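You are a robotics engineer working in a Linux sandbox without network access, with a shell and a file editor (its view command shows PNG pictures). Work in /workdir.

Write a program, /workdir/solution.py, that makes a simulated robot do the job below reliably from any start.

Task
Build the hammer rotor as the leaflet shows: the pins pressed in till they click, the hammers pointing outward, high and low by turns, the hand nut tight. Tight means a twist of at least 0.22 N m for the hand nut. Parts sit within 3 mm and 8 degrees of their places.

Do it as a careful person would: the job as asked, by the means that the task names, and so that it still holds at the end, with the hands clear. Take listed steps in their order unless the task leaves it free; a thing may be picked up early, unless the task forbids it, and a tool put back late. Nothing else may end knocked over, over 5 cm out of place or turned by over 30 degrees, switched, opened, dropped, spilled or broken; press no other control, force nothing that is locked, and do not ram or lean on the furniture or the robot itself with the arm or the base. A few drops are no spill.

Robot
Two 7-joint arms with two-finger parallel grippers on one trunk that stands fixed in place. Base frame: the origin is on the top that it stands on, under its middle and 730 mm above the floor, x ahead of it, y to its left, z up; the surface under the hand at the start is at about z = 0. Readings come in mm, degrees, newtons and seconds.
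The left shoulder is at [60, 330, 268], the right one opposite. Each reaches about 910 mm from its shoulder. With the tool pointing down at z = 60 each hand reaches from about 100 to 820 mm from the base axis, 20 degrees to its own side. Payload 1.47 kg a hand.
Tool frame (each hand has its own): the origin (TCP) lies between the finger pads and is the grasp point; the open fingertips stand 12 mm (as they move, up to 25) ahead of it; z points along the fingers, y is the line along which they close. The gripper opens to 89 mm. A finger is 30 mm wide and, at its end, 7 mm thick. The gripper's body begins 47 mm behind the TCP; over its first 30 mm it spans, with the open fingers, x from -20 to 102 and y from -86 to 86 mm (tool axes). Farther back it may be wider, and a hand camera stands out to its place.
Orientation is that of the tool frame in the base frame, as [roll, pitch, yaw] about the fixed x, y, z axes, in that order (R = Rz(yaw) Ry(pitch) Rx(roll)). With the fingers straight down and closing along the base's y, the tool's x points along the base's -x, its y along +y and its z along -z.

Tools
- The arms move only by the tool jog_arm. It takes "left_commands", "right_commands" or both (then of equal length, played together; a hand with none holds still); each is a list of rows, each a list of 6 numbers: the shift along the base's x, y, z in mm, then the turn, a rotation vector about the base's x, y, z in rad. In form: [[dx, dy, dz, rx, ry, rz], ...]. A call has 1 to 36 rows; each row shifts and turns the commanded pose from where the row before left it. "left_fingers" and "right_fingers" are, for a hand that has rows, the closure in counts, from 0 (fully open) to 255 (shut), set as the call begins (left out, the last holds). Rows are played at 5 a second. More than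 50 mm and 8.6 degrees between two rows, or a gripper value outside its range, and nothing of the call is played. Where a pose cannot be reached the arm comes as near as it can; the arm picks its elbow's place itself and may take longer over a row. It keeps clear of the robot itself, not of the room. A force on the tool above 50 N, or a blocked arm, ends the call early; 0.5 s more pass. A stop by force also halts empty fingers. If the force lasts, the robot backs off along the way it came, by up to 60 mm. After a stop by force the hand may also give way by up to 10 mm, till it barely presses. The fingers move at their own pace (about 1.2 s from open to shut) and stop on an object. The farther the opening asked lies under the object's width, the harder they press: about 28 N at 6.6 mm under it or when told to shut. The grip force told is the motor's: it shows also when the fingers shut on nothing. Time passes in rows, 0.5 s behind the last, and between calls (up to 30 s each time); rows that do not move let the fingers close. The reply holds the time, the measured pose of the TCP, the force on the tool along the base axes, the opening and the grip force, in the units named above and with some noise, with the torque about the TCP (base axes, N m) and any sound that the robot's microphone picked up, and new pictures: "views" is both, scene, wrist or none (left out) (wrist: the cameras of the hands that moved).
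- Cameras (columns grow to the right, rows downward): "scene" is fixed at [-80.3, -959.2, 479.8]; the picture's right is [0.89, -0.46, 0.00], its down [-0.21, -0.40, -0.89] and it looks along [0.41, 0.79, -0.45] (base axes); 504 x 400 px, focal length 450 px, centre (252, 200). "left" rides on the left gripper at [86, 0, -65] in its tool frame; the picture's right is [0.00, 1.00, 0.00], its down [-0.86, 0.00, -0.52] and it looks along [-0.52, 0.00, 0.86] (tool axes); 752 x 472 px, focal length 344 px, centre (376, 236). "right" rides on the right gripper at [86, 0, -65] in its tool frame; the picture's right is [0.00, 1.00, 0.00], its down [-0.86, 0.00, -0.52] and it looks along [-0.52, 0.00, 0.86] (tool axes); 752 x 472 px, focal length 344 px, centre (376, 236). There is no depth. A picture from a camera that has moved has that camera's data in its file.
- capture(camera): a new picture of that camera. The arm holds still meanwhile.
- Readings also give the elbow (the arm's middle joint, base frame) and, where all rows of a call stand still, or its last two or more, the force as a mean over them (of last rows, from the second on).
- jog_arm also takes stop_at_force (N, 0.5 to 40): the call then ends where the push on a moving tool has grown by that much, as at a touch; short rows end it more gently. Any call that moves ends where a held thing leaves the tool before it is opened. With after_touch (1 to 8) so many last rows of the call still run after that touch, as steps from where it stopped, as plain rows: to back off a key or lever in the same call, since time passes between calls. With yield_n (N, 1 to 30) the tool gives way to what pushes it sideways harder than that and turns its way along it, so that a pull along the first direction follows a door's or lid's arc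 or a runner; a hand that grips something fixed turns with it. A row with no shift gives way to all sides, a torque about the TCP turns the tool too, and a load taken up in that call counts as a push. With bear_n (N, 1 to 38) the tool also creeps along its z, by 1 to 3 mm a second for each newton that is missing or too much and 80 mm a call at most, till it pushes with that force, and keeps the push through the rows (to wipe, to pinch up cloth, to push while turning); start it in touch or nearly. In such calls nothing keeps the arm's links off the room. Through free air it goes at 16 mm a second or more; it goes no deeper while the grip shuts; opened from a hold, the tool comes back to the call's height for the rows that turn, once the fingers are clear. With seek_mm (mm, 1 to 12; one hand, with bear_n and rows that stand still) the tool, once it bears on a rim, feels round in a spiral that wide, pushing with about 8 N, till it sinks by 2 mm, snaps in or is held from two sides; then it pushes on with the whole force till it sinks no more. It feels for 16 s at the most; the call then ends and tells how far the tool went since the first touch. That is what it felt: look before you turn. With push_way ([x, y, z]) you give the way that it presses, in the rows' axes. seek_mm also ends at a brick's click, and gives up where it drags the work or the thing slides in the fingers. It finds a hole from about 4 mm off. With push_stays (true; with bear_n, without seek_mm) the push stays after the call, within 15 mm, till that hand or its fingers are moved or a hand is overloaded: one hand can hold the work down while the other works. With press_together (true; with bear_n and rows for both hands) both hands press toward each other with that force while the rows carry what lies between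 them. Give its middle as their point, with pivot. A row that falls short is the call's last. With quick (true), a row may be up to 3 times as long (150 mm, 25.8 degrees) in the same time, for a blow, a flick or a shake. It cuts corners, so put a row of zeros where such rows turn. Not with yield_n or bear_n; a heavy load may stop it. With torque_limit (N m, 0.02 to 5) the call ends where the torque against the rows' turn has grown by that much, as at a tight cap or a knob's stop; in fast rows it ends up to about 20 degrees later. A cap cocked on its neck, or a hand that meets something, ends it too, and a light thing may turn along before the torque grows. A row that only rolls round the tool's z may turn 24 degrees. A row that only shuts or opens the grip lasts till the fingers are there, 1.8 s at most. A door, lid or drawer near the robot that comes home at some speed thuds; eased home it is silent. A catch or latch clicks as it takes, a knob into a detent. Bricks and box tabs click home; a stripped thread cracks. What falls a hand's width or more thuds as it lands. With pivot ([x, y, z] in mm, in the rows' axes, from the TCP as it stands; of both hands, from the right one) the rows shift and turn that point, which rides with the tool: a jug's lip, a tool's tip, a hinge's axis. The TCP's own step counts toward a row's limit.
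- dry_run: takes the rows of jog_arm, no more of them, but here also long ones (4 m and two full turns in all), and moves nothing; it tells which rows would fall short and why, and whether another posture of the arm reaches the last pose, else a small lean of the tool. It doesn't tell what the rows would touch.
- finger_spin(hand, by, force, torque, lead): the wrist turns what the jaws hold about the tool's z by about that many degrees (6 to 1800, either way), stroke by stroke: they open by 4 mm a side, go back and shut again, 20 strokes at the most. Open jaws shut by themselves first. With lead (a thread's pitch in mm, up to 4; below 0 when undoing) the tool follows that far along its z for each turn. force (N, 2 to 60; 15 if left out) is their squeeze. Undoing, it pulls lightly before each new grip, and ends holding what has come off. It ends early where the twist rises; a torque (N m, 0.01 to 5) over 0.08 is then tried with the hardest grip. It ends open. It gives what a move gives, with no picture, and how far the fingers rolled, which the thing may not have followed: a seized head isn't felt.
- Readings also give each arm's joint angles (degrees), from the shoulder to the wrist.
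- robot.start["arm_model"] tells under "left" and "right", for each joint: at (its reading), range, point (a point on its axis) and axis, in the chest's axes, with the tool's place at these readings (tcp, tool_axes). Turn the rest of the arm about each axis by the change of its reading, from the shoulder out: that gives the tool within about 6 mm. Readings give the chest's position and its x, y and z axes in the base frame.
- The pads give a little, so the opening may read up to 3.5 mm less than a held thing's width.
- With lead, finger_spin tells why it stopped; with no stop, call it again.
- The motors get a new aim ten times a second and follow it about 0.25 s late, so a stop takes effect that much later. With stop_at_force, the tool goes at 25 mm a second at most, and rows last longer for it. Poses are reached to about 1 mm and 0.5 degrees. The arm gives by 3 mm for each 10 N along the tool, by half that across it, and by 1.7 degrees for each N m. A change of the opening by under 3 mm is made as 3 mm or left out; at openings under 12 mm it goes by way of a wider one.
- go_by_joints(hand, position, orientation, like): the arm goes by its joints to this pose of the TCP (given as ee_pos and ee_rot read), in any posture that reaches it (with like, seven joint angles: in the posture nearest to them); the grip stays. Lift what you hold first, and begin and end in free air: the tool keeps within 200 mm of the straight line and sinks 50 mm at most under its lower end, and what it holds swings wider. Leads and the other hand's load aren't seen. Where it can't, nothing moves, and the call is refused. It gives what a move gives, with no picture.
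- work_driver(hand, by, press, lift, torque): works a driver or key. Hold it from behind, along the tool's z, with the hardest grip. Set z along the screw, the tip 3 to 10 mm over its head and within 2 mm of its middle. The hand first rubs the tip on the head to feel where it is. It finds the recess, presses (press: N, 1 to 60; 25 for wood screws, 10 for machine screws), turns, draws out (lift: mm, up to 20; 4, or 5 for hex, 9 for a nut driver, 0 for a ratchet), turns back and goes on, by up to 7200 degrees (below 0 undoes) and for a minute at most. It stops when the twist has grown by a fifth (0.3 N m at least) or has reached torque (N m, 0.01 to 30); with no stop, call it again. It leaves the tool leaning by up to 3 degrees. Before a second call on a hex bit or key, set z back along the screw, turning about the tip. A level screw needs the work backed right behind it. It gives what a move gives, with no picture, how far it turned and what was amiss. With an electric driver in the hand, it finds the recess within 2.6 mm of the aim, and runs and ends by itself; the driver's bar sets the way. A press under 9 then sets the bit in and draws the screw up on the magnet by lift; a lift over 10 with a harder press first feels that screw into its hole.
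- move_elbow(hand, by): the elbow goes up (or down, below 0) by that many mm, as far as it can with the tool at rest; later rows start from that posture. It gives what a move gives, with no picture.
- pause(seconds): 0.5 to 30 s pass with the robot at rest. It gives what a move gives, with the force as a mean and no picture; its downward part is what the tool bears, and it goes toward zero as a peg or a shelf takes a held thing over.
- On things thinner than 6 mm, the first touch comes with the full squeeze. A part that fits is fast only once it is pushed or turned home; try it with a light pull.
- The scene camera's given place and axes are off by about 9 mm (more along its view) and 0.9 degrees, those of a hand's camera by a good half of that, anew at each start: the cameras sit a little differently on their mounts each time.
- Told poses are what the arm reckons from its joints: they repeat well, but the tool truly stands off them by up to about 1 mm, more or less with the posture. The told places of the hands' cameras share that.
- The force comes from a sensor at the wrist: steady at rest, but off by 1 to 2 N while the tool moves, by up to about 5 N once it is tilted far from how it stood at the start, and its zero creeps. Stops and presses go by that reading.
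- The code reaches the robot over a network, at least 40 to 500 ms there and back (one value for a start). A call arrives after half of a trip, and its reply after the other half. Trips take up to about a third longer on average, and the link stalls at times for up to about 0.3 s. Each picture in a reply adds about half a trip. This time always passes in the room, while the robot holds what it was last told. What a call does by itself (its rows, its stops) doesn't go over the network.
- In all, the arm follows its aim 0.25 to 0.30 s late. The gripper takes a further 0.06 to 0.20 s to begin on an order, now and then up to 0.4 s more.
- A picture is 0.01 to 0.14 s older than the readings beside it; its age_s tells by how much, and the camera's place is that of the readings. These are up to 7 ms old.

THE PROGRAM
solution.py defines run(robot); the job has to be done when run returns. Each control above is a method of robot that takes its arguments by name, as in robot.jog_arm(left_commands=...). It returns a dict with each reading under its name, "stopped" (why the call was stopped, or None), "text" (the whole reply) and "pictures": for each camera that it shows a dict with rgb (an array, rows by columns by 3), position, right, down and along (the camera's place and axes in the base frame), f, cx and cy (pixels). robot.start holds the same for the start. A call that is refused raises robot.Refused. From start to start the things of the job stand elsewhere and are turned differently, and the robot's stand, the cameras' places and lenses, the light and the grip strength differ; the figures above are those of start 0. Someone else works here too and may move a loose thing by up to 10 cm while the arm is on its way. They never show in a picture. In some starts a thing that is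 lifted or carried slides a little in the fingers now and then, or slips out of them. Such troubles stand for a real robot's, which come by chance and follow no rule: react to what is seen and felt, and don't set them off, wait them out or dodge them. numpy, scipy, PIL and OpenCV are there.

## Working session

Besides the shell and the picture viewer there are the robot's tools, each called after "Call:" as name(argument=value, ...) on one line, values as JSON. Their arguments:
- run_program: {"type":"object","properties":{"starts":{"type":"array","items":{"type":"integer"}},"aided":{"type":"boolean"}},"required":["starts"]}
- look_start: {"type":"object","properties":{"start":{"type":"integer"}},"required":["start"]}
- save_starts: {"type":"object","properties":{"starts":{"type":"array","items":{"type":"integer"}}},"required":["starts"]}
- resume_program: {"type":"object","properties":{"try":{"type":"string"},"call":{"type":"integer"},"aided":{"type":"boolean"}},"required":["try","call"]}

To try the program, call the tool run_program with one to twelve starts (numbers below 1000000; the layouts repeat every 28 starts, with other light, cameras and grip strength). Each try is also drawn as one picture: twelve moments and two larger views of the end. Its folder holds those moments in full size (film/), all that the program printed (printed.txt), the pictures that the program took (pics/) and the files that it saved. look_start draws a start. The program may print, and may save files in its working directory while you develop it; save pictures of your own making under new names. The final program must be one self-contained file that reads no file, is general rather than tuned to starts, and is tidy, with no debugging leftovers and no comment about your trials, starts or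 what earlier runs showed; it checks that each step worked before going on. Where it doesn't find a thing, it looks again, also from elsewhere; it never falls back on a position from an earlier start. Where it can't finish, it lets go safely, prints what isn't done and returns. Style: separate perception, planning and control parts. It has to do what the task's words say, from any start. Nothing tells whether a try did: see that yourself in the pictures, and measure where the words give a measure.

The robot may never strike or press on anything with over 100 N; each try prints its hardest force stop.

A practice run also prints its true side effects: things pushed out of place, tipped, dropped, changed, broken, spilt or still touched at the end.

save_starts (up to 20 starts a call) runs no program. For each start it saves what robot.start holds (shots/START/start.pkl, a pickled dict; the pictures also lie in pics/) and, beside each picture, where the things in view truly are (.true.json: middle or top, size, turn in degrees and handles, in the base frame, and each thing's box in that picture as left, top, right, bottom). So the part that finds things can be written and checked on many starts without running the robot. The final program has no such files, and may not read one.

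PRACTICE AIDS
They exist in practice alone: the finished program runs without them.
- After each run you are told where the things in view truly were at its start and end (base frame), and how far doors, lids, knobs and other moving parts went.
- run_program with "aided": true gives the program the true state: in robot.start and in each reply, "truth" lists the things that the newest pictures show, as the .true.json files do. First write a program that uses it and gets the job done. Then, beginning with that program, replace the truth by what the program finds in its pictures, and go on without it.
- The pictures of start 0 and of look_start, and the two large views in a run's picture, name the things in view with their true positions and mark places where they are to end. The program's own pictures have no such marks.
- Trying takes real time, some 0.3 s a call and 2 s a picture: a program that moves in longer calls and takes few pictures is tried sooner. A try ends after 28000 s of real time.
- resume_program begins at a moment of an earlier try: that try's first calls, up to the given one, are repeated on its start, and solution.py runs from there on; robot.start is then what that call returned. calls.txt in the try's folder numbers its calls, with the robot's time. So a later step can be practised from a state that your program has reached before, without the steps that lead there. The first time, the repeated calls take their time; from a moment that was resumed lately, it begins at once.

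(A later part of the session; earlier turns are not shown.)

```bash
cd /workdir && ./lg 014 | cut -c1-210 | sed -E 's/ T \[[^]]*\]//; s/ ez[0-9]+//' | awk '/done pin 4/{p=1} p' | grep -v "views: wrist" | sed -n '1,30p;56,90p;160,230p'
```

```text
== mark 148 done pin 4
150 t289 {left 23} [248.5 600.8 370.2] [-179.7 0.2 55.2] F [-0.2 -0.8 0.7] w 19.6 0.1  | 
152 t294 {right 19 f153} [288.6 70.4 105.2] [-179.8 -0.1 51.7] F [-0.2 0.4 0.3] w 35.7 0.1  | 
## lower spacer 2 right hover [0.89 0.22 0.  ] 0.79 66
154 t299 {right 18 stop_at_force: 6} [290.7 70.6 35.4] [-179.8 -0.2 51.7] F [-0.1 0.0 0.0] w 35.7 0.0  | 
155 t300 {right 1 f255} [291.4 70.4 35.2] [-179.8 -0.2 51.7] F [0.0 0.1 0.0] w 19.9 28.3  | 
inhand [ 0.36 -1.36 22.21] [ 0.    0.   22.18]
156 t301 {right 4} [291.1 70.4 65.4] [-179.8 -0.2 51.7] F [0.1 0.0 -0.3] w 19.9 27.8  | 
158 t304 {right 10} [370.7 -131.7 149.1] [-180.0 0.1 90.7] F [-0.2 0.1 -0.2] w 19.9 28.1  | 
##   held [-0.58 -0.33  0.42] [-0.66 -1.42 -0.  ] 0.63 66
##   rotor [1.04 0.23 0.  ] -0.22 0.62 405
== mark 159 over lower spacer 2
target [ 371.08 -130.01   45.21] 58.0
160 t308 {right 9 stop_at_force: 6} [371.5 -129.9 108.3] [-180.0 0.1 90.7] F [-0.2 -0.1 -0.1] w 19.9 27.6  | 
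161 t314 {right 28 stop_at_force: 7} [371.7 -129.8 45.4] [-180.0 0.1 90.7] F [-0.2 -0.3 0.5] w 19.6 27.9 STOP | stopped in row 28 (right hand): asked force
##   rest [0.62 0.21 0.19] False
162 t315 {right 1 f170} [371.7 -129.8 45.4] [-180.0 0.1 90.7] F [0.0 0.0 0.0] w 30.1 0.1  | 
163 t316 {right 4} [371.4 -129.5 140.3] [179.9 0.1 90.7] F [0.2 0.4 0.1] w 30.1 0.1  | 
##   placed [ 0.41 -0.33  0.8 ] [0.39 0.53 0.07] 0.72 55
== mark 164 done lower spacer 2
166 t320 {right 9 f153} [248.2 51.7 105.4] [179.9 0.2 66.8] F [-0.1 -0.4 0.4] w 36.0 0.0  | 
## lower spacer 4 right hover [0.73 0.24 0.  ] 0.81 65
168 t325 {right 18 stop_at_force: 6} [248.5 51.0 34.9] [179.9 0.1 66.8] F [-0.2 -0.1 0.1] w 36.0 0.1  | 
169 t326 {right 1 f255} [248.6 51.0 35.0] [179.9 0.1 66.8] F [-0.2 -0.1 0.3] w 19.6 27.5  | 
inhand [ 0.72 -0.27 22.  ] [ 0.    0.   22.18]
170 t328 {right 4} [248.6 50.9 64.9] [-180.0 0.1 66.8] F [0.0 -0.1 -0.2] w 19.6 28.2  | 
172 t333 {right 19} [400.3 -208.1 149.1] [179.8 -0.1 -49.4] F [0.1 -0.3 -0.2] w 19.6 27.9  | 
##   held [-0.81  0.11 -0.28] [ 0.02 -1.86  0.  ] 0.67 65
##   rotor [-0.05 -0.1   0.  ] -0.16 0.54 381
== mark 173 over lower spacer 4
== mark 192 done lower spacer 1
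194 t379 {right 15} [249.4 -599.8 370.5] [-179.8 0.2 -55.1] F [-0.1 0.0 0.0] w 29.0 0.2  | 
196 t382 {left 16 f153} [489.9 155.9 116.1] [-179.6 -0.1 -13.6] F [0.1 -0.5 0.8] w 35.7 0.0  | 
## lower spacer 3 left hover [ 0.36 -0.09  0.  ] 0.83 81
198 t388 {left 18 stop_at_force: 6} [489.9 157.0 45.4] [-179.6 -0.1 -13.6] F [-0.1 -0.7 0.8] w 35.7 0.0  | 
199 t389 {left 1 f255} [489.9 157.0 45.3] [-179.6 -0.1 -13.6] F [-0.1 -0.7 0.9] w 19.9 27.9  | 
inhand [ 0.11 -0.   22.3 ] [ 0.    0.   23.18]
200 t390 {left 4} [489.2 156.4 75.3] [-179.6 -0.1 -13.6] F [0.0 -0.6 0.5] w 19.9 27.5  | 
202 t396 {left 20} [347.2 -184.9 158.6] [-179.9 0.0 -139.5] F [0.1 -0.7 0.7] w 19.9 28.1  | 
##   held [-0.28  0.31  0.21] [-0.39  0.65  0.  ] 0.73 81
##   rotor [-0.73  0.04  0.  ] 0.29 0.66 444
== mark 203 over lower spacer 3
target [ 346.21 -183.9    55.3 ] 58.0
204 t399 {left 9 stop_at_force: 6} [345.8 -184.6 118.0] [-179.9 0.0 -139.4] F [-0.1 -0.5 0.7] w 19.9 28.1  | 
205 t401 {left 28 stop_at_force: 7} [346.5 -184.8 110.6] [180.0 0.0 -139.4] F [-0.1 -0.8 0.4] w 19.9 27.3 STOP | stopped in row 7 (left hand): asked force
##   rest [ 0.29 -0.9  55.3 ] False
206 t402 {left 1 f170} [346.5 -185.1 111.1] [-179.9 0.0 -139.4] F [0.0 -0.5 0.7] w 30.1 0.1  | 
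207 t403 {left 2} [346.5 -184.1 140.9] [-179.9 0.0 -139.4] F [0.2 -0.5 0.8] w 30.1 0.0  | 
##   placed [ 0.01 -0.29 -0.4 ] [-0.1  -0.65 -0.03] 0.82 72
== mark 208 done lower spacer 3
210 t410 {left 26} [249.8 601.5 370.6] [180.0 0.2 55.0] F [0.0 -0.6 0.8] w 30.1 0.2  | 
212 t413 {right 10 f146} [300.0 -388.5 111.7] [-179.6 0.2 -3.0] F [0.3 0.3 -0.1] w 38.5 0.0  | 
## hammer 2 right hover [0.26 0.1  0.  ] 0.64 112
214 t418 {right 18 stop_at_force: 6} [300.7 -388.8 41.4] [-179.7 0.2 -3.0] F [0.0 0.0 0.0] w 38.5 0.1  | 
215 t419 {right 1 f255} [300.7 -388.8 41.3] [-179.7 0.2 -3.0] F [-0.1 0.3 0.1] w 22.0 28.2  | 
inhand [-9.3   0.39 22.33] [-9.    0.   22.59]
216 t421 {right 4} [300.3 -388.7 71.4] [-179.7 0.2 -3.0] F [0.0 0.1 -1.3] w 22.0 28.2  | 
218 t424 {right 12} [366.8 -122.2 148.3] [-180.0 0.3 -68.8] F [-0.3 -0.2 -0.9] w 22.0 28.0  | 
##   held [ 0.08  0.05 -0.09] [0.35 0.15 0.27] 0.69 112
##   rotor [0.83 0.29 0.  ] -0.48 0.56 580
== mark 219 over hammer 2
target [ 368.35 -121.74   54.33] 48.0
220 t427 {right 9 stop_at_force: 6} [368.2 -122.3 106.9] [179.9 0.2 -69.3] F [0.2 0.1 -0.8] w 22.0 28.4  | 
221 t433 {right 24 stop_at_force: 7} [369.0 -121.8 54.4] [180.0 0.2 -69.3] F [0.2 -0.1 0.7] w 22.0 27.7 STOP | stopped in row 24 (right hand): asked force
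##   rest [ 0.65 -0.06  0.07] False
276 t534 {right 9 stop_at_force: 6} [371.7 -130.1 118.7] [179.9 0.0 96.0] F [0.4 -0.3 -0.4] w 19.2 28.0  | 
277 t539 {right 21 stop_at_force: 7} [371.9 -130.2 74.2] [179.9 0.1 95.9] F [0.3 -0.5 0.5] w 19.2 28.1 STOP | stopped in row 21 (right hand): asked force
##   rest [ 0.77 -0.55  0.2 ] False
278 t540 {right 1 f170} [371.9 -130.2 74.2] [179.9 0.1 95.9] F [0.3 0.0 -0.1] w 29.0 0.0  | 
279 t541 {right 3} [371.3 -130.2 140.3] [179.8 -0.1 95.9] F [0.6 0.1 -0.6] w 29.0 0.0  | 
##   placed [-0.8   0.21  1.04] [-0.16  0.85  0.15] 0.68 76
== mark 280 done upper spacer 2
282 t548 {right 21} [250.1 -601.0 369.9] [179.8 -0.1 -55.0] F [0.3 -0.2 -0.2] w 29.0 0.1  | 
284 t551 {left 13 f153} [409.4 259.6 116.5] [-179.8 0.2 -14.4] F [0.7 -0.2 1.3] w 36.0 0.0  | 
## upper spacer 4 left hover [0.28 0.   0.  ] 0.82 81
286 t556 {left 18 stop_at_force: 6} [409.4 259.8 46.1] [-179.8 0.2 -14.3] F [0.6 -0.4 1.2] w 36.0 0.1  | 
287 t558 {left 1 f255} [409.3 259.8 46.1] [-179.8 0.2 -14.3] F [0.5 -0.3 1.2] w 19.6 28.1  | 
inhand [-0.17  0.26 23.1 ] [ 0.    0.   23.18]
288 t559 {left 4} [409.6 259.6 76.3] [-179.8 0.1 -14.3] F [0.6 -0.3 0.9] w 19.6 27.3  | 
290 t563 {left 16} [402.4 -207.7 160.4] [179.8 -0.1 -64.1] F [0.5 -0.3 1.1] w 19.6 27.8  | 
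##   held [ 0.54  0.16 -0.35] [-0.35 -0.45 -0.  ] 0.75 81
##   rotor [-1.19 -0.43  0.  ] 0.18 0.45 705
== mark 291 over upper spacer 4
target [ 400.42 -208.83   74.1 ] 40.0
292 t566 {left 9 stop_at_force: 6} [401.4 -208.6 119.9] [179.9 -0.1 -64.1] F [0.6 -0.2 1.2] w 19.6 27.8  | 
293 t571 {left 21 stop_at_force: 7} [401.4 -209.1 74.2] [179.9 0.0 -64.1] F [-0.9 2.0 6.3] w 19.6 27.9  | 
##   rest [ 0.98 -0.27  0.1 ] False
294 t573 {left 1 f170} [401.4 -209.0 74.0] [179.8 0.0 -64.1] F [0.5 -0.2 1.2] w 29.7 0.1  | 
295 t574 {left 3} [401.1 -208.7 137.9] [179.8 -0.1 -64.1] F [0.5 -0.2 1.2] w 29.7 0.1  | 
##   placed [0.34 0.59 0.65] [0.45 2.55 0.03] 0.69 73
== mark 296 done upper spacer 4
298 t581 {left 23} [249.2 599.8 367.4] [180.0 0.1 55.3] F [0.5 -0.4 1.1] w 29.7 0.0  | 
300 t587 {right 26 f153} [111.2 44.5 95.6] [179.8 0.1 33.9] F [-0.1 -0.3 -0.3] w 35.3 0.1  | 
## upper spacer 1 right hover [0.49 0.46 0.  ] 0.75 65
302 t592 {right 18 stop_at_force: 6} [110.7 44.6 26.2] [179.9 0.0 35.4] F [0.1 0.0 -0.1] w 35.3 0.0  | 
303 t594 {right 1 f255} [110.7 44.5 26.2] [179.9 0.0 35.4] F [0.1 -0.3 0.2] w 19.2 27.9  | 
inhand [ 0.37 -1.46 21.2 ] [ 0.    0.   22.18]
304 t595 {right 4} [111.1 44.6 55.9] [179.9 0.1 35.4] F [0.0 -0.2 -0.5] w 19.2 27.6  | 
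306 t598 {right 13} [424.1 -154.6 147.9] [179.9 -0.2 6.3] F [0.0 -0.3 -0.6] w 19.2 27.9  | 
##   held [-1.57 -0.06  0.55] [-0.31 -2.04 -0.01] 0.67 65
##   rotor [ 0.99 -0.16  0.  ] -0.52 0.41 715
== mark 307 over upper spacer 1
target [ 425.05 -154.39   82.2 ] 20.0
308 t602 {right 9 stop_at_force: 6} [424.4 -154.6 106.6] [179.8 -0.1 5.9] F [0.0 -0.3 -0.3] w 19.2 28.0  | 
309 t605 {right 13 stop_at_force: 7} [424.9 -153.6 81.9] [179.8 -0.1 5.9] F [0.0 0.0 0.7] w 19.2 27.8 STOP | stopped in row 13 (right hand): asked force
##   rest [-0.15  0.79 -0.3 ] False
310 t606 {right 1 f170} [424.9 -153.7 81.8] [179.8 0.0 5.9] F [0.0 -0.2 0.0] w 29.0 0.0  | 
311 t608 {right 3} [424.4 -154.2 139.7] [179.8 -0.1 5.9] F [0.1 -0.5 -0.4] w 29.0 0.1  | 
##   placed [-0.21  0.4   1.45] [ 1.04  5.68 -0.21] 0.68 58
== mark 312 done upper spacer 1
314 t612 {right 13 f153} [227.0 206.3 105.1] [179.9 0.0 68.7] F [0.4 -0.2 -0.5] w 35.3 0.1  | 
## upper spacer 3 right hover [0.64 0.06 0.  ] 0.75 66
316 t617 {right 18 stop_at_force: 6} [226.5 207.6 35.2] [179.9 -0.1 68.7] F [0.3 -0.3 -0.1] w 35.3 0.0  | 
317 t619 {right 1 f255} [226.6 207.6 35.2] [179.9 -0.1 68.7] F [0.1 0.0 -0.2] w 19.9 27.8  | 
inhand [-0.87  0.87 22.2 ] [ 0.    0.   22.18]
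318 t620 {right 4} [227.0 206.6 65.1] [179.9 -0.1 68.7] F [0.3 -0.5 -0.9] w 19.9 28.2  | 
320 t624 {right 16} [345.1 -183.5 149.8] [-180.0 0.3 160.6] F [0.1 -0.2 -0.5] w 19.9 28.6  | 
##   held [ 0.67  0.09 -0.72] [ 0.03  0.67 -0.  ] 0.58 66
##   rotor [0.17 0.23 0.  ] 0.25 0.43 829
== mark 321 over upper spacer 3
target [ 345.97 -183.67   83.2 ] 20.0
322 t628 {right 9 stop_at_force: 6} [345.3 -183.0 108.9] [-180.0 0.3 160.6] F [0.1 -0.1 -0.3] w 19.9 28.1  | 
323 t631 {right 13 stop_at_force: 7} [346.4 -182.7 82.7] [-180.0 0.3 160.6] F [-0.9 -1.1 6.0] w 19.9 27.6  | 
##   rest [ 0.43  0.97 -0.5 ] False
324 t632 {right 1 f170} [346.2 -182.7 82.7] [-180.0 0.3 160.5] F [-0.1 -0.2 -0.2] w 30.1 0.1  | 
325 t634 {right 3} [345.0 -183.7 138.5] [179.8 -0.1 161.1] F [-0.2 -0.3 -0.4] w 30.1 0.1  | 
##   placed [ 0.17 -0.8   1.63] [ 1.78  5.85 -0.32] 0.76 58
== mark 326 done upper spacer 3
328 t641 {right 24 f107} [440.0 -402.9 112.3] [180.0 -0.2 -3.2] F [-0.2 -0.3 -0.3] w 52.1 0.0  | 
## rotor disc right hover [0.31 0.27 0.  ] 0.63 299
330 t646 {right 18 stop_at_force: 6} [439.3 -402.2 41.3] [180.0 -0.1 -5.1] F [-0.4 -0.2 -0.3] w 52.1 0.2  | 
331 t648 {right 1 f255} [440.0 -402.1 43.0] [180.0 -0.1 -5.2] F [-1.4 0.2 3.7] w 34.6 28.2  | 
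inhand [ 0.71  0.22 23.  ] [ 0.    0.   24.45]
332 t649 {right 4} [439.4 -402.7 72.4] [-179.9 -0.1 -5.2] F [-0.1 -0.4 -3.1] w 34.6 27.7  | 
334 t652 {right 10} [385.5 -169.3 158.2] [179.9 -0.2 35.5] F [-0.2 -0.2 -2.9] w 34.6 27.6  | 
##   held [ 0.42  0.05 -0.09] [ 0.05 -0.05 -0.11] 0.62 266
```

View /workdir/runs/014_start0/film.png

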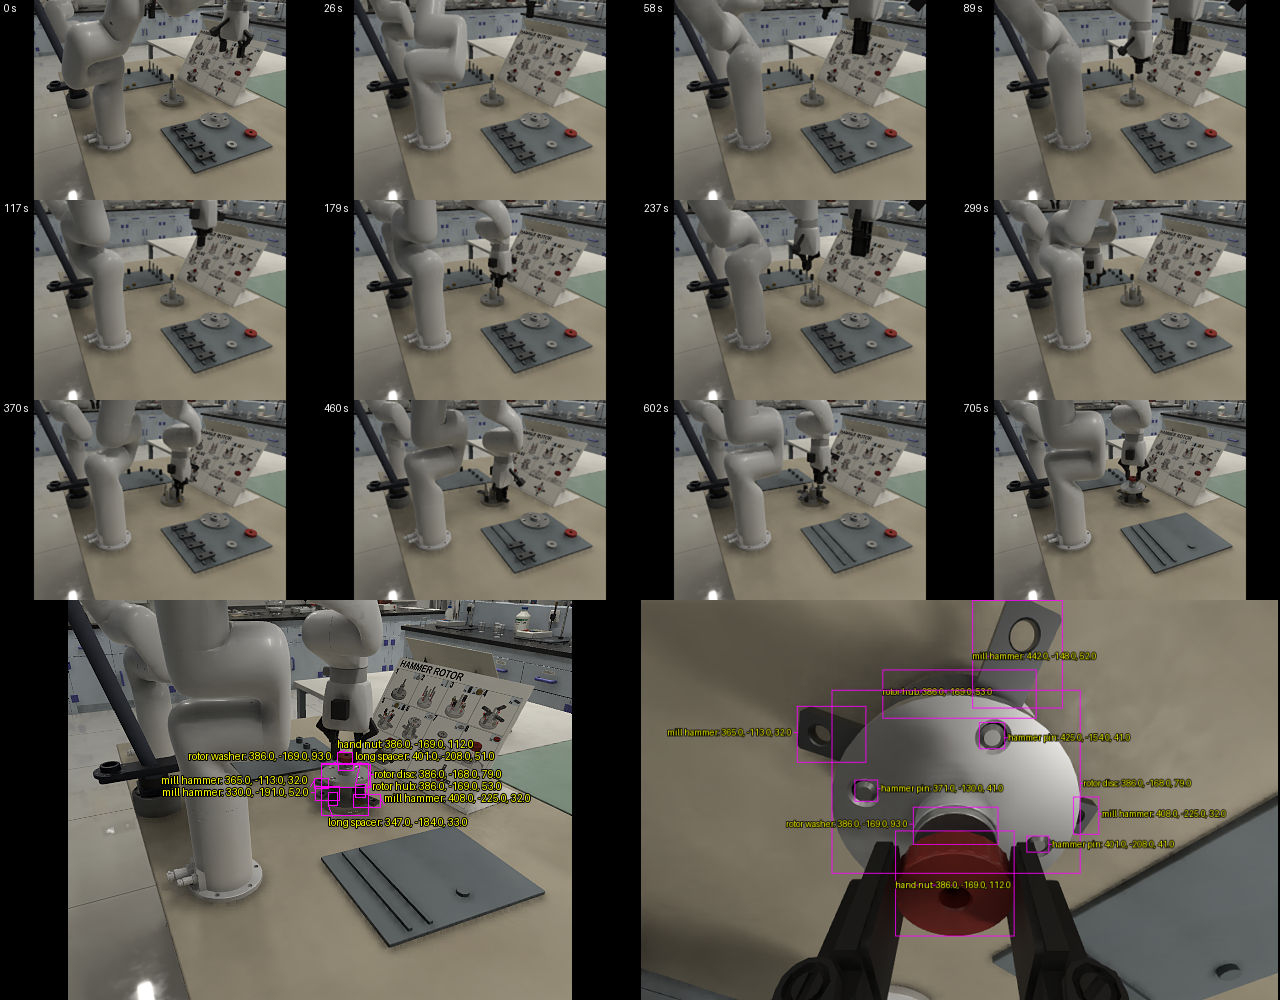

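```bash
cd /workdir && sed -n '88,100p' runs/014_start0/calls.txt | cut -c1-400; for r in 004 005 006; do echo == $r; cat runs/${r}_start0/solution.py | tail -45 | cut -c1-200; cut -c1-200 runs/${r}_start0/printed.txt | head -50; done
```

```text
88 162.1 s jog_arm
89 162.9 s jog_arm
90 167.2 s jog_arm
91 168.6 s jog_arm
92 170.0 s jog_arm
93 170.3 s dry_run
94 173.1 s jog_arm
95 173.9 s jog_arm
96 178.6 s jog_arm
97 180.2 s jog_arm
98 184.0 s jog_arm
99 185.0 s jog_arm
100 186.2 s jog_arm
== 004
import numpy as np, math, pickle
from scipy.spatial.transform import Rotation as Rot
DOWN=np.diag([-1.,1.,-1.])
def Rz(a): return Rot.from_euler('z',a,degrees=True).as_matrix()
def Ry(a): return Rot.from_euler('y',a,degrees=True).as_matrix()
def Rx(a): return Rot.from_euler('x',a,degrees=True).as_matrix()
class B:
    def __init__(s,robot): s.r=robot; s.last=robot.start
    def pose(s,h): return np.array(s.last[h+'_ee_pos']),Rot.from_euler('xyz',s.last[h+'_ee_rot'],degrees=True).as_matrix()
    def jog(s,h,rows,fingers=None,**k):
        a={h+'_commands':[list(map(float,r)) for r in rows]}
        if fingers is not None: a[h+'_fingers']=int(fingers)
        s.last=s.r.jog_arm(**a,**k); return s.last
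    def go(s,h,p,R=None,step=40,**k):
        p0,R0=s.pose(h)
        if R is None: R=R0
        d=np.array(p)-p0; w=Rot.from_matrix(R@R0.T).as_rotvec()
        n=max(1,math.ceil(np.linalg.norm(d)/step),math.ceil(np.linalg.norm(w)/0.14))
        return s.jog(h,[np.r_[d,w]/n]*n,**k)
    def cam(s,h,c,R,**k):
        return s.go(h,np.array(c)-R@np.array([86,0,-65.]),R,**k)
    def show(s,h,tag=''):
        l=s.last; print(tag,l['time'],l[h+'_ee_pos'],l[h+'_ee_rot'],'F',l[h+'_force'],'T',l[h+'_torque'],'w',l[h+'_grip_width'],l[h+'_finger_force'],l['stopped'],{k:v for k,v in l.items() if not k.sta
def run(robot):
    b=B(robot)
    b.go('right',[400,-450,280],DOWN); b.show('right')
    r=robot.capture(camera='right'); print(r['text'], r.keys())
    b.cam('left',[380,-130,290],Ry(-25)@DOWN); b.show('left'); print(b.last['text'])
    robot.capture(camera='left')
    for y in (0,-90,-180,-270):
        b.cam('left',[470,y,290],Ry(-25)@DOWN); b.show('left')
        robot.capture(camera='left')
    for y in (-270,-180,-90,0):
        b.cam('left',[440,y,220],Ry(-15)@DOWN); b.show('left')
        robot.capture(camera='left')
    b.go('left',[350,150,250],DOWN)
    r=robot.capture(camera='left')
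    print(r['truth'])
    for f in (0,50,100,150,200,220,240,255,0):
        b.jog('left',[[0]*6],fingers=f); b.show('left',f)
 1.9 [400.0, -450.1, 280.5] [-180.0, 0.3, 179.9] F [0.2, -0.2, 0.3] T [0.02, 0.03, 0.01] w 88.9 0.1 None {}
taken dict_keys(['stopped', 'text', 'taken', 'truth', 'pictures'])
 4.0 [485.1, -130.7, 267.7] [179.9, 25.1, -179.8] F [-0.4, -0.1, 0.3] T [0.01, -0.05, 0.06] w 88.9 0.0 None {}
time: 4.0
left_ee_pos: [485.1, -130.7, 267.7]
left_ee_rot: [179.9, 25.1, -179.8]
left_force: [-0.4, -0.1, 0.3]
left_torque: [0.01, -0.05, 0.06]
left_grip_width: 88.9
left_finger_force: 0.0
left_joint angles: [46.0, 18.4, 8.7, 92.9, -27.8, 56.7, -112.9]
left_elbow: [153.0, 222.1, 530.1]
right_ee_pos: [400.1, -450.0, 280.2]
right_ee_rot: [-180.0, 0.1, 179.9]
right_force: [0.1, 0.1, 0.2]
right_torque: [-0.03, 0.01, 0.0]
right_grip_width: 88.9
right_finger_force: 0.0
right_joint angles: [60.8, -54.4, -55.1, 127.2, -41.9, 91.0, -159.9]
right_elbow: [-10.1, -544.1, 463.1]
left joints allow a turn about the tool's z of: [60.0, -300.0]
chest position: [-0.1, 0.1, 268.2]
chest axes: [[1.0, 0.0, 0.0], [0.0, 1.0, 0.0], [0.0, 0.0, 1.0]]
 5.7 [575.7, 1.0, 266.9] [-179.9, 25.2, 179.7] F [-0.1, 0.2, -0.1] T [-0.01, -0.03, 0.05] w 88.9 0.0 None {}
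 7.0 [575.4, -89.9, 268.0] [180.0, 25.0, -179.8] F [-0.3, 0.0, 0.3] T [-0.01, -0.01, 0.05] w 88.9 0.2 None {}
 8.4 [575.2, -179.7, 266.6] [-180.0, 24.9, -179.9] F [0.0, 0.0, 0.1] T [0.0, 0.02, 0.06] w 88.9 0.1 None {}
 10.4 [575.2, -222.8, 268.2] [-179.9, 25.0, -179.9] F [-0.2, 0.0, -0.1] T [0.01, -0.03, 0.05] w 88.9 0.0 None {}
 11.4 [569.7, -226.4, 257.2] [179.9, 23.7, 179.6] F [-0.5, -0.2, -0.1] T [0.03, -0.06, 0.06] w 88.9 0.1 None {}
 13.6 [540.5, -181.3, 178.6] [-179.8, 15.0, -179.9] F [-0.3, 0.0, 0.0] T [0.01, -0.04, 0.04] w 88.9 0.1 None {}
 14.9 [539.3, -90.6, 179.8] [-179.6, 15.1, -179.9] F [-0.1, -0.3, 0.3] T [0.04, -0.02, 0.03] w 88.9 0.0 None {}
 16.3 [539.8, 0.5, 179.4] [179.8, 14.9, -180.0] F [-0.1, 0.1, 0.0] T [0.0, -0.02, 0.04] w 88.9 0.1 None {}
[{'name': 'rotor hub', 'centre': [386.0, -169.0, 53.0], 'size': [110.0, 110.0, 107.0], 'yaw': -69.0, 'tilt': 0, 'foot_top_z': [0.0, 107.0]}, {'name': 'short spacer', 'centre': [290.0, 71.0, 13.0], 'si
0 19.5 [350.6, 150.7, 250.4] [179.8, 0.0, 179.9] F [0.0, 0.0, 0.2] T [0.0, 0.0, 0.01] w 88.9 0.1 None {}
50 20.7 [350.6, 150.7, 250.3] [179.8, 0.0, 179.9] F [0.0, 0.0, 0.3] T [0.01, 0.0, 0.01] w 72.1 0.1 None {}
100 21.9 [350.6, 150.7, 250.3] [179.8, 0.0, 179.9] F [0.0, 0.0, 0.2] T [0.0, 0.0, 0.01] w 53.9 0.1 None {}
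150 23.2 [350.6, 150.7, 250.3] [179.8, 0.0, 179.9] F [0.0, 0.0, 0.2] T [0.0, 0.0, 0.02] w 36.8 0.1 None {}
200 24.4 [350.6, 150.7, 250.2] [179.8, 0.0, 179.9] F [0.1, 0.1, 0.3] T [-0.01, 0.01, 0.01] w 18.9 0.0 None {}
220 25.4 [350.6, 150.7, 250.2] [179.8, 0.0, 179.9] F [0.2, -0.1, 0.2] T [0.02, 0.03, 0.01] w 11.9 0.1 None {}
240 26.4 [350.6, 150.7, 250.1] [179.8, 0.0, 180.0] F [0.1, 0.0, 0.2] T [0.0, 0.02, 0.01] w 5.9 0.2 None {}
255 27.6 [350.6, 150.6, 250.1] [179.8, 0.0, 179.9] F [0.2, 0.0, 0.2] T [0.0, 0.02, 0.02] w 0.0 22.6 None {}
0 29.9 [350.7, 150.7, 250.0] [179.8, 0.0, 180.0] F [0.2, 0.1, 0.2] T [-0.01, 0.02, 0.01] w 88.5 0.1 None {}
== 005
    def pose(s,h): return np.array(s.last[h+'_ee_pos']),Rot.from_euler('xyz',s.last[h+'_ee_rot'],degrees=True).as_matrix()
    def jog(s,h,rows,fingers=None,**k):
        a={h+'_commands':[list(map(float,r)) for r in rows]}
        if fingers is not None: a[h+'_fingers']=int(fingers)
        s.last=s.r.jog_arm(**a,**k); return s.last
    def go(s,h,p,R=None,step=40,**k):
        p0,R0=s.pose(h)
        if R is None: R=R0
        d=np.array(p)-p0; w=Rot.from_matrix(R@R0.T).as_rotvec()
        n=max(1,math.ceil(np.linalg.norm(d)/step),math.ceil(np.linalg.norm(w)/0.14))
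        return s.jog(h,[np.r_[d,w]/n]*n,**k)
    def cam(s,h,c,R,**k):
        return s.go(h,np.array(c)-R@np.array([86,0,-65.]),R,**k)
    def show(s,h,tag=''):
        l=s.last; print(tag,l['time'],l[h+'_ee_pos'],l[h+'_ee_rot'],'F',l[h+'_force'],'T',l[h+'_torque'],'w',l[h+'_grip_width'],l[h+'_finger_force'],l['stopped'],{k:v for k,v in l.items() if not k.sta
def view(b,h,target,dist,yaw,tilt,log,tag):
    R=Rz(yaw)@Ry(tilt)@DOWN
    c=np.array(target)-dist*(R@np.array([-0.515,0,0.857]))
    b.cam(h,c,R)
    r=b.jog(h,[[0]*6],views='wrist')
    log.append(dict(tag=tag,h=h,pic=r['pictures'][h],pos=r[h+'_ee_pos'],rot=r[h+'_ee_rot'],q=r[h+'_joint angles'],truth=r.get('truth')))
def run(robot):
    b=B(robot); log=[]
    hub=[386,-169,18]
    b.go('left',[380,250,300],DOWN)
    for yaw,tilt,d in ((0,31,280),(45,10,260),(90,0,260),(130,15,270),(60,-15,280),(0,0,260),(-45,10,260),(-45,25,300)):
        view(b,'right',hub,d,yaw,tilt,log,'hub')
    for tag,t in (('disc',[441,-402,20]),('nut',[510,-535,20]),('washer',[393,-548,17]),('hammer',[287,-472,19])):
        for yaw,tilt,d in ((0,31,180),(0,-15,190),(-70,0,170)):
            view(b,'right',t,d,yaw,tilt,log,tag)
    for tag,t in (('pin',[454,150,60]),('long',[326,252,25]),('short',[270,60,15])):
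        for yaw,tilt,d in ((0,31,180),(0,-15,190),(-70,0,170)):
            view(b,'left',t,d,yaw,tilt,log,tag)
    pickle.dump(log,open('log.pkl','wb'))
    b.go('left',[330,-40,60],DOWN)
    for f in (0,60,120,160,200,230,255):
        b.jog('left',[[0]*6],fingers=f)
        b.go('left',[330,-40,30],DOWN)
        b.jog('left',[[0,0,-1,0,0,0]]*25,stop_at_force=4); b.show('left',f)
        b.last=robot.pause(seconds=0.5); b.show('left',f)
        b.jog('left',[[0,0,20,0,0,0]]); b.show('left',f)
    print(b.last['text'])
    print(robot.dry_run(left_commands=[[100,0,0,0,0,0],[600,0,0,0,0,0]]))
    print(robot.dry_run(left_commands=[[100,0,0,0,0,0]]))
    print(robot.dry_run(left_commands=[[0,0,0,0,0,-2.5]]))
0 99.6 [330.2, -39.6, 12.7] [-179.7, 0.1, -179.8] F [-0.4, -0.2, 1.1] T [0.05, -0.01, 0.01] w 88.9 0.1 stopped in row 21 (left hand): the force on the tool changed by as much as was asked; the command
0 100.7 [330.3, -39.5, 12.7] [-179.7, 0.1, -179.8] F [-0.3, -0.3, 1.2] T [0.06, -0.01, 0.01] w 88.9 0.0 None {}
0 101.5 [330.1, -39.5, 32.3] [-179.6, 0.2, -179.8] F [-0.1, -0.4, 0.7] T [0.06, -0.02, 0.0] w 88.9 0.0 None {}
60 107.2 [330.2, -40.6, 19.4] [179.8, -0.1, -179.8] F [0.0, 0.6, 2.2] T [0.01, 0.02, 0.0] w 67.9 0.1 stopped in row 15 (left hand): the force on the tool changed by as much as was asked; the commanded
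60 108.3 [330.2, -40.6, 19.4] [179.8, -0.1, -179.9] F [0.0, 0.5, 1.9] T [0.0, 0.01, 0.0] w 67.9 0.1 None {}
60 109.1 [329.1, -39.7, 39.2] [179.8, 0.0, -179.9] F [0.0, -0.3, 0.6] T [0.05, -0.01, -0.01] w 67.9 0.0 None {}
120 113.8 [330.7, -40.7, 23.5] [-179.9, -0.2, -179.9] F [-0.3, 0.1, 1.0] T [0.04, -0.02, 0.01] w 46.9 0.1 stopped in row 10 (left hand): the force on the tool changed by as much as was asked; the comm
120 114.9 [330.7, -40.8, 23.5] [-179.8, -0.2, -179.9] F [0.0, 0.1, 0.9] T [0.04, -0.02, 0.01] w 46.9 0.4 None {}
120 115.7 [330.6, -40.5, 43.2] [-179.8, -0.2, -179.9] F [0.2, -0.2, 0.5] T [0.04, 0.01, -0.01] w 46.9 0.0 None {}
160 119.9 [330.3, -40.2, 24.7] [179.8, 0.1, -179.9] F [0.2, 0.2, 1.2] T [0.04, 0.02, 0.0] w 32.9 0.0 stopped in row 9 (left hand): the force on the tool changed by as much as was asked; the commanded 
160 121.0 [330.3, -40.2, 24.7] [179.8, 0.1, -179.9] F [0.0, 0.2, 1.1] T [0.03, 0.02, 0.0] w 32.9 0.0 None {}
160 121.8 [330.3, -39.2, 45.1] [179.8, 0.1, -179.9] F [0.1, -0.1, 0.7] T [0.02, 0.01, -0.01] w 32.9 0.0 None {}
200 125.8 [330.2, -40.4, 25.2] [-180.0, 0.0, 179.8] F [-0.1, -0.1, 1.1] T [0.03, 0.0, 0.0] w 18.9 0.0 stopped in row 8 (left hand): the force on the tool changed by as much as was asked; the commanded
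200 126.9 [330.2, -40.4, 25.2] [-180.0, 0.0, 179.8] F [-0.1, -0.1, 0.8] T [0.04, 0.01, -0.01] w 18.9 0.1 None {}
200 127.7 [329.8, -39.9, 45.3] [-179.9, 0.0, 179.8] F [0.1, 0.0, 0.6] T [0.01, 0.0, -0.01] w 18.9 0.1 None {}
230 131.6 [330.6, -39.8, 25.1] [-180.0, 0.0, 179.8] F [-0.1, 0.1, 1.1] T [0.02, 0.0, 0.0] w 8.0 0.0 stopped in row 7 (left hand): the force on the tool changed by as much as was asked; the commanded p
230 132.7 [330.6, -39.7, 25.1] [-179.9, 0.0, 179.8] F [-0.1, -0.1, 1.0] T [0.03, 0.01, 0.0] w 8.0 0.0 None {}
230 133.5 [329.8, -39.8, 45.3] [-179.9, 0.0, 179.8] F [0.0, -0.2, 0.5] T [0.04, -0.02, -0.01] w 8.0 0.0 None {}
255 137.4 [330.3, -39.5, 24.4] [-179.9, 0.0, -179.7] F [0.0, -0.1, 0.8] T [0.04, 0.01, 0.0] w 0.0 22.7 stopped in row 7 (left hand): the force on the tool changed by as much as was asked; the commande
255 138.5 [330.3, -39.5, 24.4] [-179.9, 0.0, -179.7] F [0.1, -0.1, 0.8] T [0.02, 0.02, 0.0] w 0.0 22.7 None {}
255 139.3 [329.9, -39.8, 44.4] [-179.9, 0.0, -179.7] F [0.1, -0.2, 0.7] T [0.03, 0.01, 0.0] w 0.0 22.4 None {}
time: 139.3
left_ee_pos: [329.9, -39.8, 44.4]
left_ee_rot: [-179.9, 0.0, -179.7]
left_force: [0.1, -0.2, 0.7]
left_torque: [0.03, 0.01, 0.0]
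left_grip_width: 0.0
left_finger_force: 22.4
left_joint angles: [159.2, -72.3, -94.1, 124.8, -77.5, 76.6, -77.9]
left_elbow: [341.0, 381.0, 354.1]
right_ee_pos: [286.5, -470.8, 99.3]
right_ee_rot: [-179.9, 0.2, 110.1]
right_force: [0.2, 0.1, 0.0]
right_torque: [-0.03, 0.02, 0.0]
right_grip_width: 88.9
right_finger_force: 0.0
right_joint angles: [38.4, -79.3, -70.5, 160.4, -68.3, 86.4, -90.1]
right_elbow: [-131.9, -546.1, 340.0]
left joints allow a turn about the tool's z of: [90.0, -270.0]
chest position: [-0.1, 0.1, 268.2]
chest axes: [[1.0, 0.0, 0.0], [0.0, 1.0, 0.0], [0.0, 0.0, 1.0]]
{'stopped': None, 'text': 'left hand would fall short: row 2 (row 2: joint 1 at its end (1 is at the shoulder); short by 420.0 mm and 0.0 degrees; no clear posture reaches the last pose from here)', '
{'stopped': None, 'text': 'every row is in reach', 'every row is in reach': '', 'truth': [{'name': 'rotor hub', 'centre': [386.0, -169.0, 53.0], 'size': [110.0, 110.0, 107.0], 'yaw': -69.0, 'tilt': 0,
{'stopped': None, 'text': 'left hand would fall short: row 1 (row 1: joint 7 at its end (1 is at the shoulder); short by 0.0 mm and 44.0 degrees; another posture of the arm reaches the last pose)', 'l
== 006
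    def gj(h,p,R):
        q,e=K[h].ik(np.array(p,float),R,np.radians([0,-15,0,110,0,80,0]))
        try:
            b.last=robot.go_by_joints(hand=h,position=list(map(float,p)),orientation=Rot.from_matrix(R).as_euler('xyz',degrees=True).tolist(),like=np.degrees(q).tolist())
        except robot.Refused as x: print('refused',x)
        print(h,np.degrees(q).round(),b.last[h+'_joint angles'],b.last[h+'_ee_pos'],b.last['time'])
    for h in K:
        p,R=b.pose(h); b.go(h,[p[0],p[1],380],R)
    gj('left',[400,300,380],Rz(180)@DOWN); gj('right',[400,-300,380],Rz(180)@DOWN)
    # fine positioning
    for tgt in ([400,-250,200],[420,-300,150]):
        for i in range(5):
            b.go('right',tgt,Rz(180)@DOWN); print(b.last['right_ee_pos'],b.last['right_ee_rot'],b.last['right_joint angles'])
        for i in range(3):
            b.jog('right',[[0,0,-5,0,0,0]]*2); print(' dn',b.last['right_ee_pos'],b.last['right_ee_rot'])
        for i in range(6):
            b.jog('right',[[0.3,0,0,0,0,0]]); print(' x',b.last['right_ee_pos'],b.last['right_ee_rot'])
    # pictures of the right gripper
    b.go('right',[400,-200,230],Rz(180)@DOWN)
    R=Rz(-90)@Ry(-55)@DOWN
    b.go('left',[400,200,300],Rz(-90)@DOWN)
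    b.cam('left',[400,130,290],R); print(b.last['left_joint angles'],b.last['left_ee_pos'])
    for f in (0,255):
        b.jog('right',[[0]*6],fingers=f); snap(b,'left',log,'grip')
    b.go('right',[400,-200,230],Rz(-90)@DOWN)
    for f in (0,100,170,255):
        b.jog('right',[[0]*6],fingers=f); snap(b,'left',log,'grip')
    b.go('left',[400,300,300],Rz(-90)@DOWN)
    b.go('left',[400,300,300],Rz(-180)@DOWN)
    b.go('right',[230,-150,60],Rz(-90)@DOWN); print(b.last['right_joint angles'],b.last['right_ee_pos'])
    for f in (0,60,120,160,200,230,255):
        b.jog('right',[[0]*6],fingers=f); snap(b,'right',log,'finger')
    b.go('right',[230,-150,250],Rz(-90)@DOWN,fingers=160)
    b.go('right',[350,-150,250],Rz(-90)@DOWN)
    pickle.dump(log,open('log.pkl','wb'))
    def dry(h,p,R):
        p0,R0=b.pose(h); p=np.array(p,float); up=p+[0,0,100]
        rows=[np.r_[up-p0,Rot.from_matrix(R@R0.T).as_rotvec()].tolist(),[0,0,-100,0,0,0]]
        print(h,p,robot.dry_run(**{h+'_commands':rows})['text'][:260])
    b.jog('left',[[0]*6],fingers=160)
    for r in (120,150,180,210,240): dry('left',[60+r,330,28],Rz(180)@DOWN)
    for r in (700,720,740): dry('left',[60+r,330,28],Rz(180)@DOWN)
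    b.go('left',[250,650,300],Rz(-150)@DOWN); print(b.last['left_joint angles'])
    for p in ((172,284),(184,318),(113,205),(55,170),(195,359),(110,20)):
        for psi in (-30,0): dry('right',[*p,28],Rz(psi)@DOWN)
left [  5. -25.   0. 116.   0.  89.   5.] [3.8, -25.5, 0.8, 116.4, 0.6, 89.1, 4.6] [399.9, 299.9, 380.4] 6.0
right [  5. -25.   0. 116.   0.  89.   5.] [4.9, -25.6, 0.1, 116.6, 0.0, 88.8, 5.0] [400.0, -300.6, 379.6] 10.0
[399.6, -249.1, 200.4] [179.9, 0.2, 0.0] [7.4, -21.6, 5.6, 142.9, 2.4, 58.8, 11.4]
[400.0, -250.5, 200.5] [180.0, 0.1, 0.0] [7.3, -21.7, 5.4, 143.0, 2.4, 58.7, 11.1]
[400.6, -249.5, 199.3] [-180.0, 0.1, 0.0] [7.4, -21.5, 5.5, 143.0, 2.4, 58.5, 11.3]
[400.1, -250.6, 200.5] [180.0, 0.1, 0.0] [7.3, -21.7, 5.4, 143.0, 2.4, 58.7, 11.1]
[399.4, -249.1, 199.6] [-179.8, -0.6, 0.0] [7.5, -22.3, 5.5, 143.8, 2.6, 57.8, 11.2]
 dn [399.3, -249.3, 189.7] [-179.8, -0.5, 0.0]
 dn [400.0, -249.8, 180.0] [-179.8, -0.6, 0.0]
 dn [399.4, -249.7, 169.9] [-179.8, -0.6, 0.0]
 x [399.5, -249.8, 170.3] [-179.8, -0.6, 0.0]
 x [400.5, -250.5, 170.4] [-179.8, -0.6, 0.0]
 x [400.4, -250.4, 170.3] [-179.8, -0.6, 0.0]
 x [400.8, -249.3, 170.2] [-179.8, -0.6, 0.0]
 x [400.7, -249.4, 170.2] [-179.8, -0.6, 0.0]
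 x [401.6, -249.9, 170.1] [-179.8, -0.6, 0.0]
[419.8, -300.5, 149.6] [-179.9, 0.1, 0.0] [3.8, -14.4, 0.9, 145.8, 0.4, 48.7, 4.3]
[419.7, -300.1, 149.8] [180.0, 0.1, 0.0] [3.8, -14.6, 1.0, 145.9, 0.3, 48.7, 4.5]
[420.5, -299.1, 150.6] [180.0, 0.1, 0.0] [3.9, -14.6, 1.1, 145.7, 0.3, 48.9, 4.6]
[420.0, -300.1, 149.5] [180.0, 0.1, 0.0] [3.8, -14.5, 1.0, 145.9, 0.3, 48.7, 4.5]
[420.2, -300.0, 151.1] [179.8, -0.2, 0.0] [3.8, -14.9, 1.1, 146.1, 0.1, 48.6, 4.7]
 dn [419.8, -299.7, 139.8] [179.8, -0.3, 0.0]
 dn [419.9, -299.9, 130.2] [179.8, -0.3, 0.0]
 dn [419.9, -299.7, 120.4] [179.8, -0.3, 0.0]
 x [419.8, -300.0, 120.3] [179.8, -0.3, 0.0]
 x [420.6, -300.6, 120.2] [179.8, -0.3, 0.0]
 x [420.6, -300.5, 120.2] [179.8, -0.3, 0.0]
 x [421.2, -299.4, 120.2] [179.8, -0.3, 0.0]
 x [421.1, -299.5, 120.2] [179.8, -0.3, 0.0]
 x [422.0, -300.2, 120.2] [179.8, -0.3, 0.0]
[5.7, -21.1, 14.2, 136.4, 67.3, 62.7, 76.5] [400.0, 27.5, 323.0]
[37.1, -25.7, 12.7, 172.9, 9.7, 32.5, -49.7] [229.7, -150.3, 60.4]
left [180. 330.  28.] left hand would fall short: row 1, 2 (row 1: the arm would meet the robot's body; short by 18.0 mm and 0.0 degrees; no clear posture reaches the last pose from here; it does with
left [210. 330.  28.] left hand would fall short: row 2 (row 2: joint 2, 4 at its end (1 is at the shoulder); short by 58.0 mm and 0.0 degrees; another posture of the arm reaches the last pose)
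left [240. 330.  28.] every row is in reach
left [270. 330.  28.] every row is in reach
left [300. 330.  28.] every row is in reach
left [760. 330.  28.] every row is in reach
left [780. 330.  28.] every row is in reach
left [800. 330.  28.] left hand would fall short: row 1, 2 (row 1: the arm is stretched; short by 28.0 mm and 0.0 degrees; no clear posture reaches the last pose from here; it does with the tool turne
[-17.2, -26.2, -34.7, 125.3, -14.6, 77.0, -15.7]
right [172. 284.  28.] right hand would fall short: row 1, 2 (row 1: the arm would meet the other arm; short by 126.0 mm and 16.0 degrees; no clear posture reaches the last pose from here)
right [172. 284.  28.] right hand would fall short: row 1, 2 (row 1: the arm would meet the other arm; short by 133.0 mm and 24.0 degrees; no clear posture reaches the last pose from here; it does wit
right [184. 318.  28.] right hand would fall short: row 1, 2 (row 1: the arm would meet the other arm; short by 107.0 mm and 13.0 degrees; no clear posture reaches the last pose from here; it does wit
right [184. 318.  28.] right hand would fall short: row 1, 2 (row 1: the arm would meet the other arm; short by 145.0 mm and 26.0 degrees; no clear posture reaches the last pose from here)
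right [113. 205.  28.] right hand would fall short: row 1, 2 (row 1: the arm would meet the other arm; short by 111.0 mm and 15.0 degrees; no clear posture reaches the last pose from here; it does wit
right [113. 205.  28.] right hand would fall short: row 1, 2 (row 1: the arm would meet the other arm; short by 49.0 mm and 10.0 degrees; no clear posture reaches the last pose from here; it does with
right [ 55. 170.  28.] right hand would fall short: row 1, 2 (row 1: the arm would meet the other arm; short by 35.0 mm and 5.0 degrees; no clear posture reaches the last pose from here; it does with 
right [ 55. 170.  28.] right hand would fall short: row 1, 2 (row 1: the arm would meet the other arm; short by 37.0 mm and 7.0 degrees; no clear posture reaches the last pose from here; it does with 
right [195. 359.  28.] every row is in reach
```

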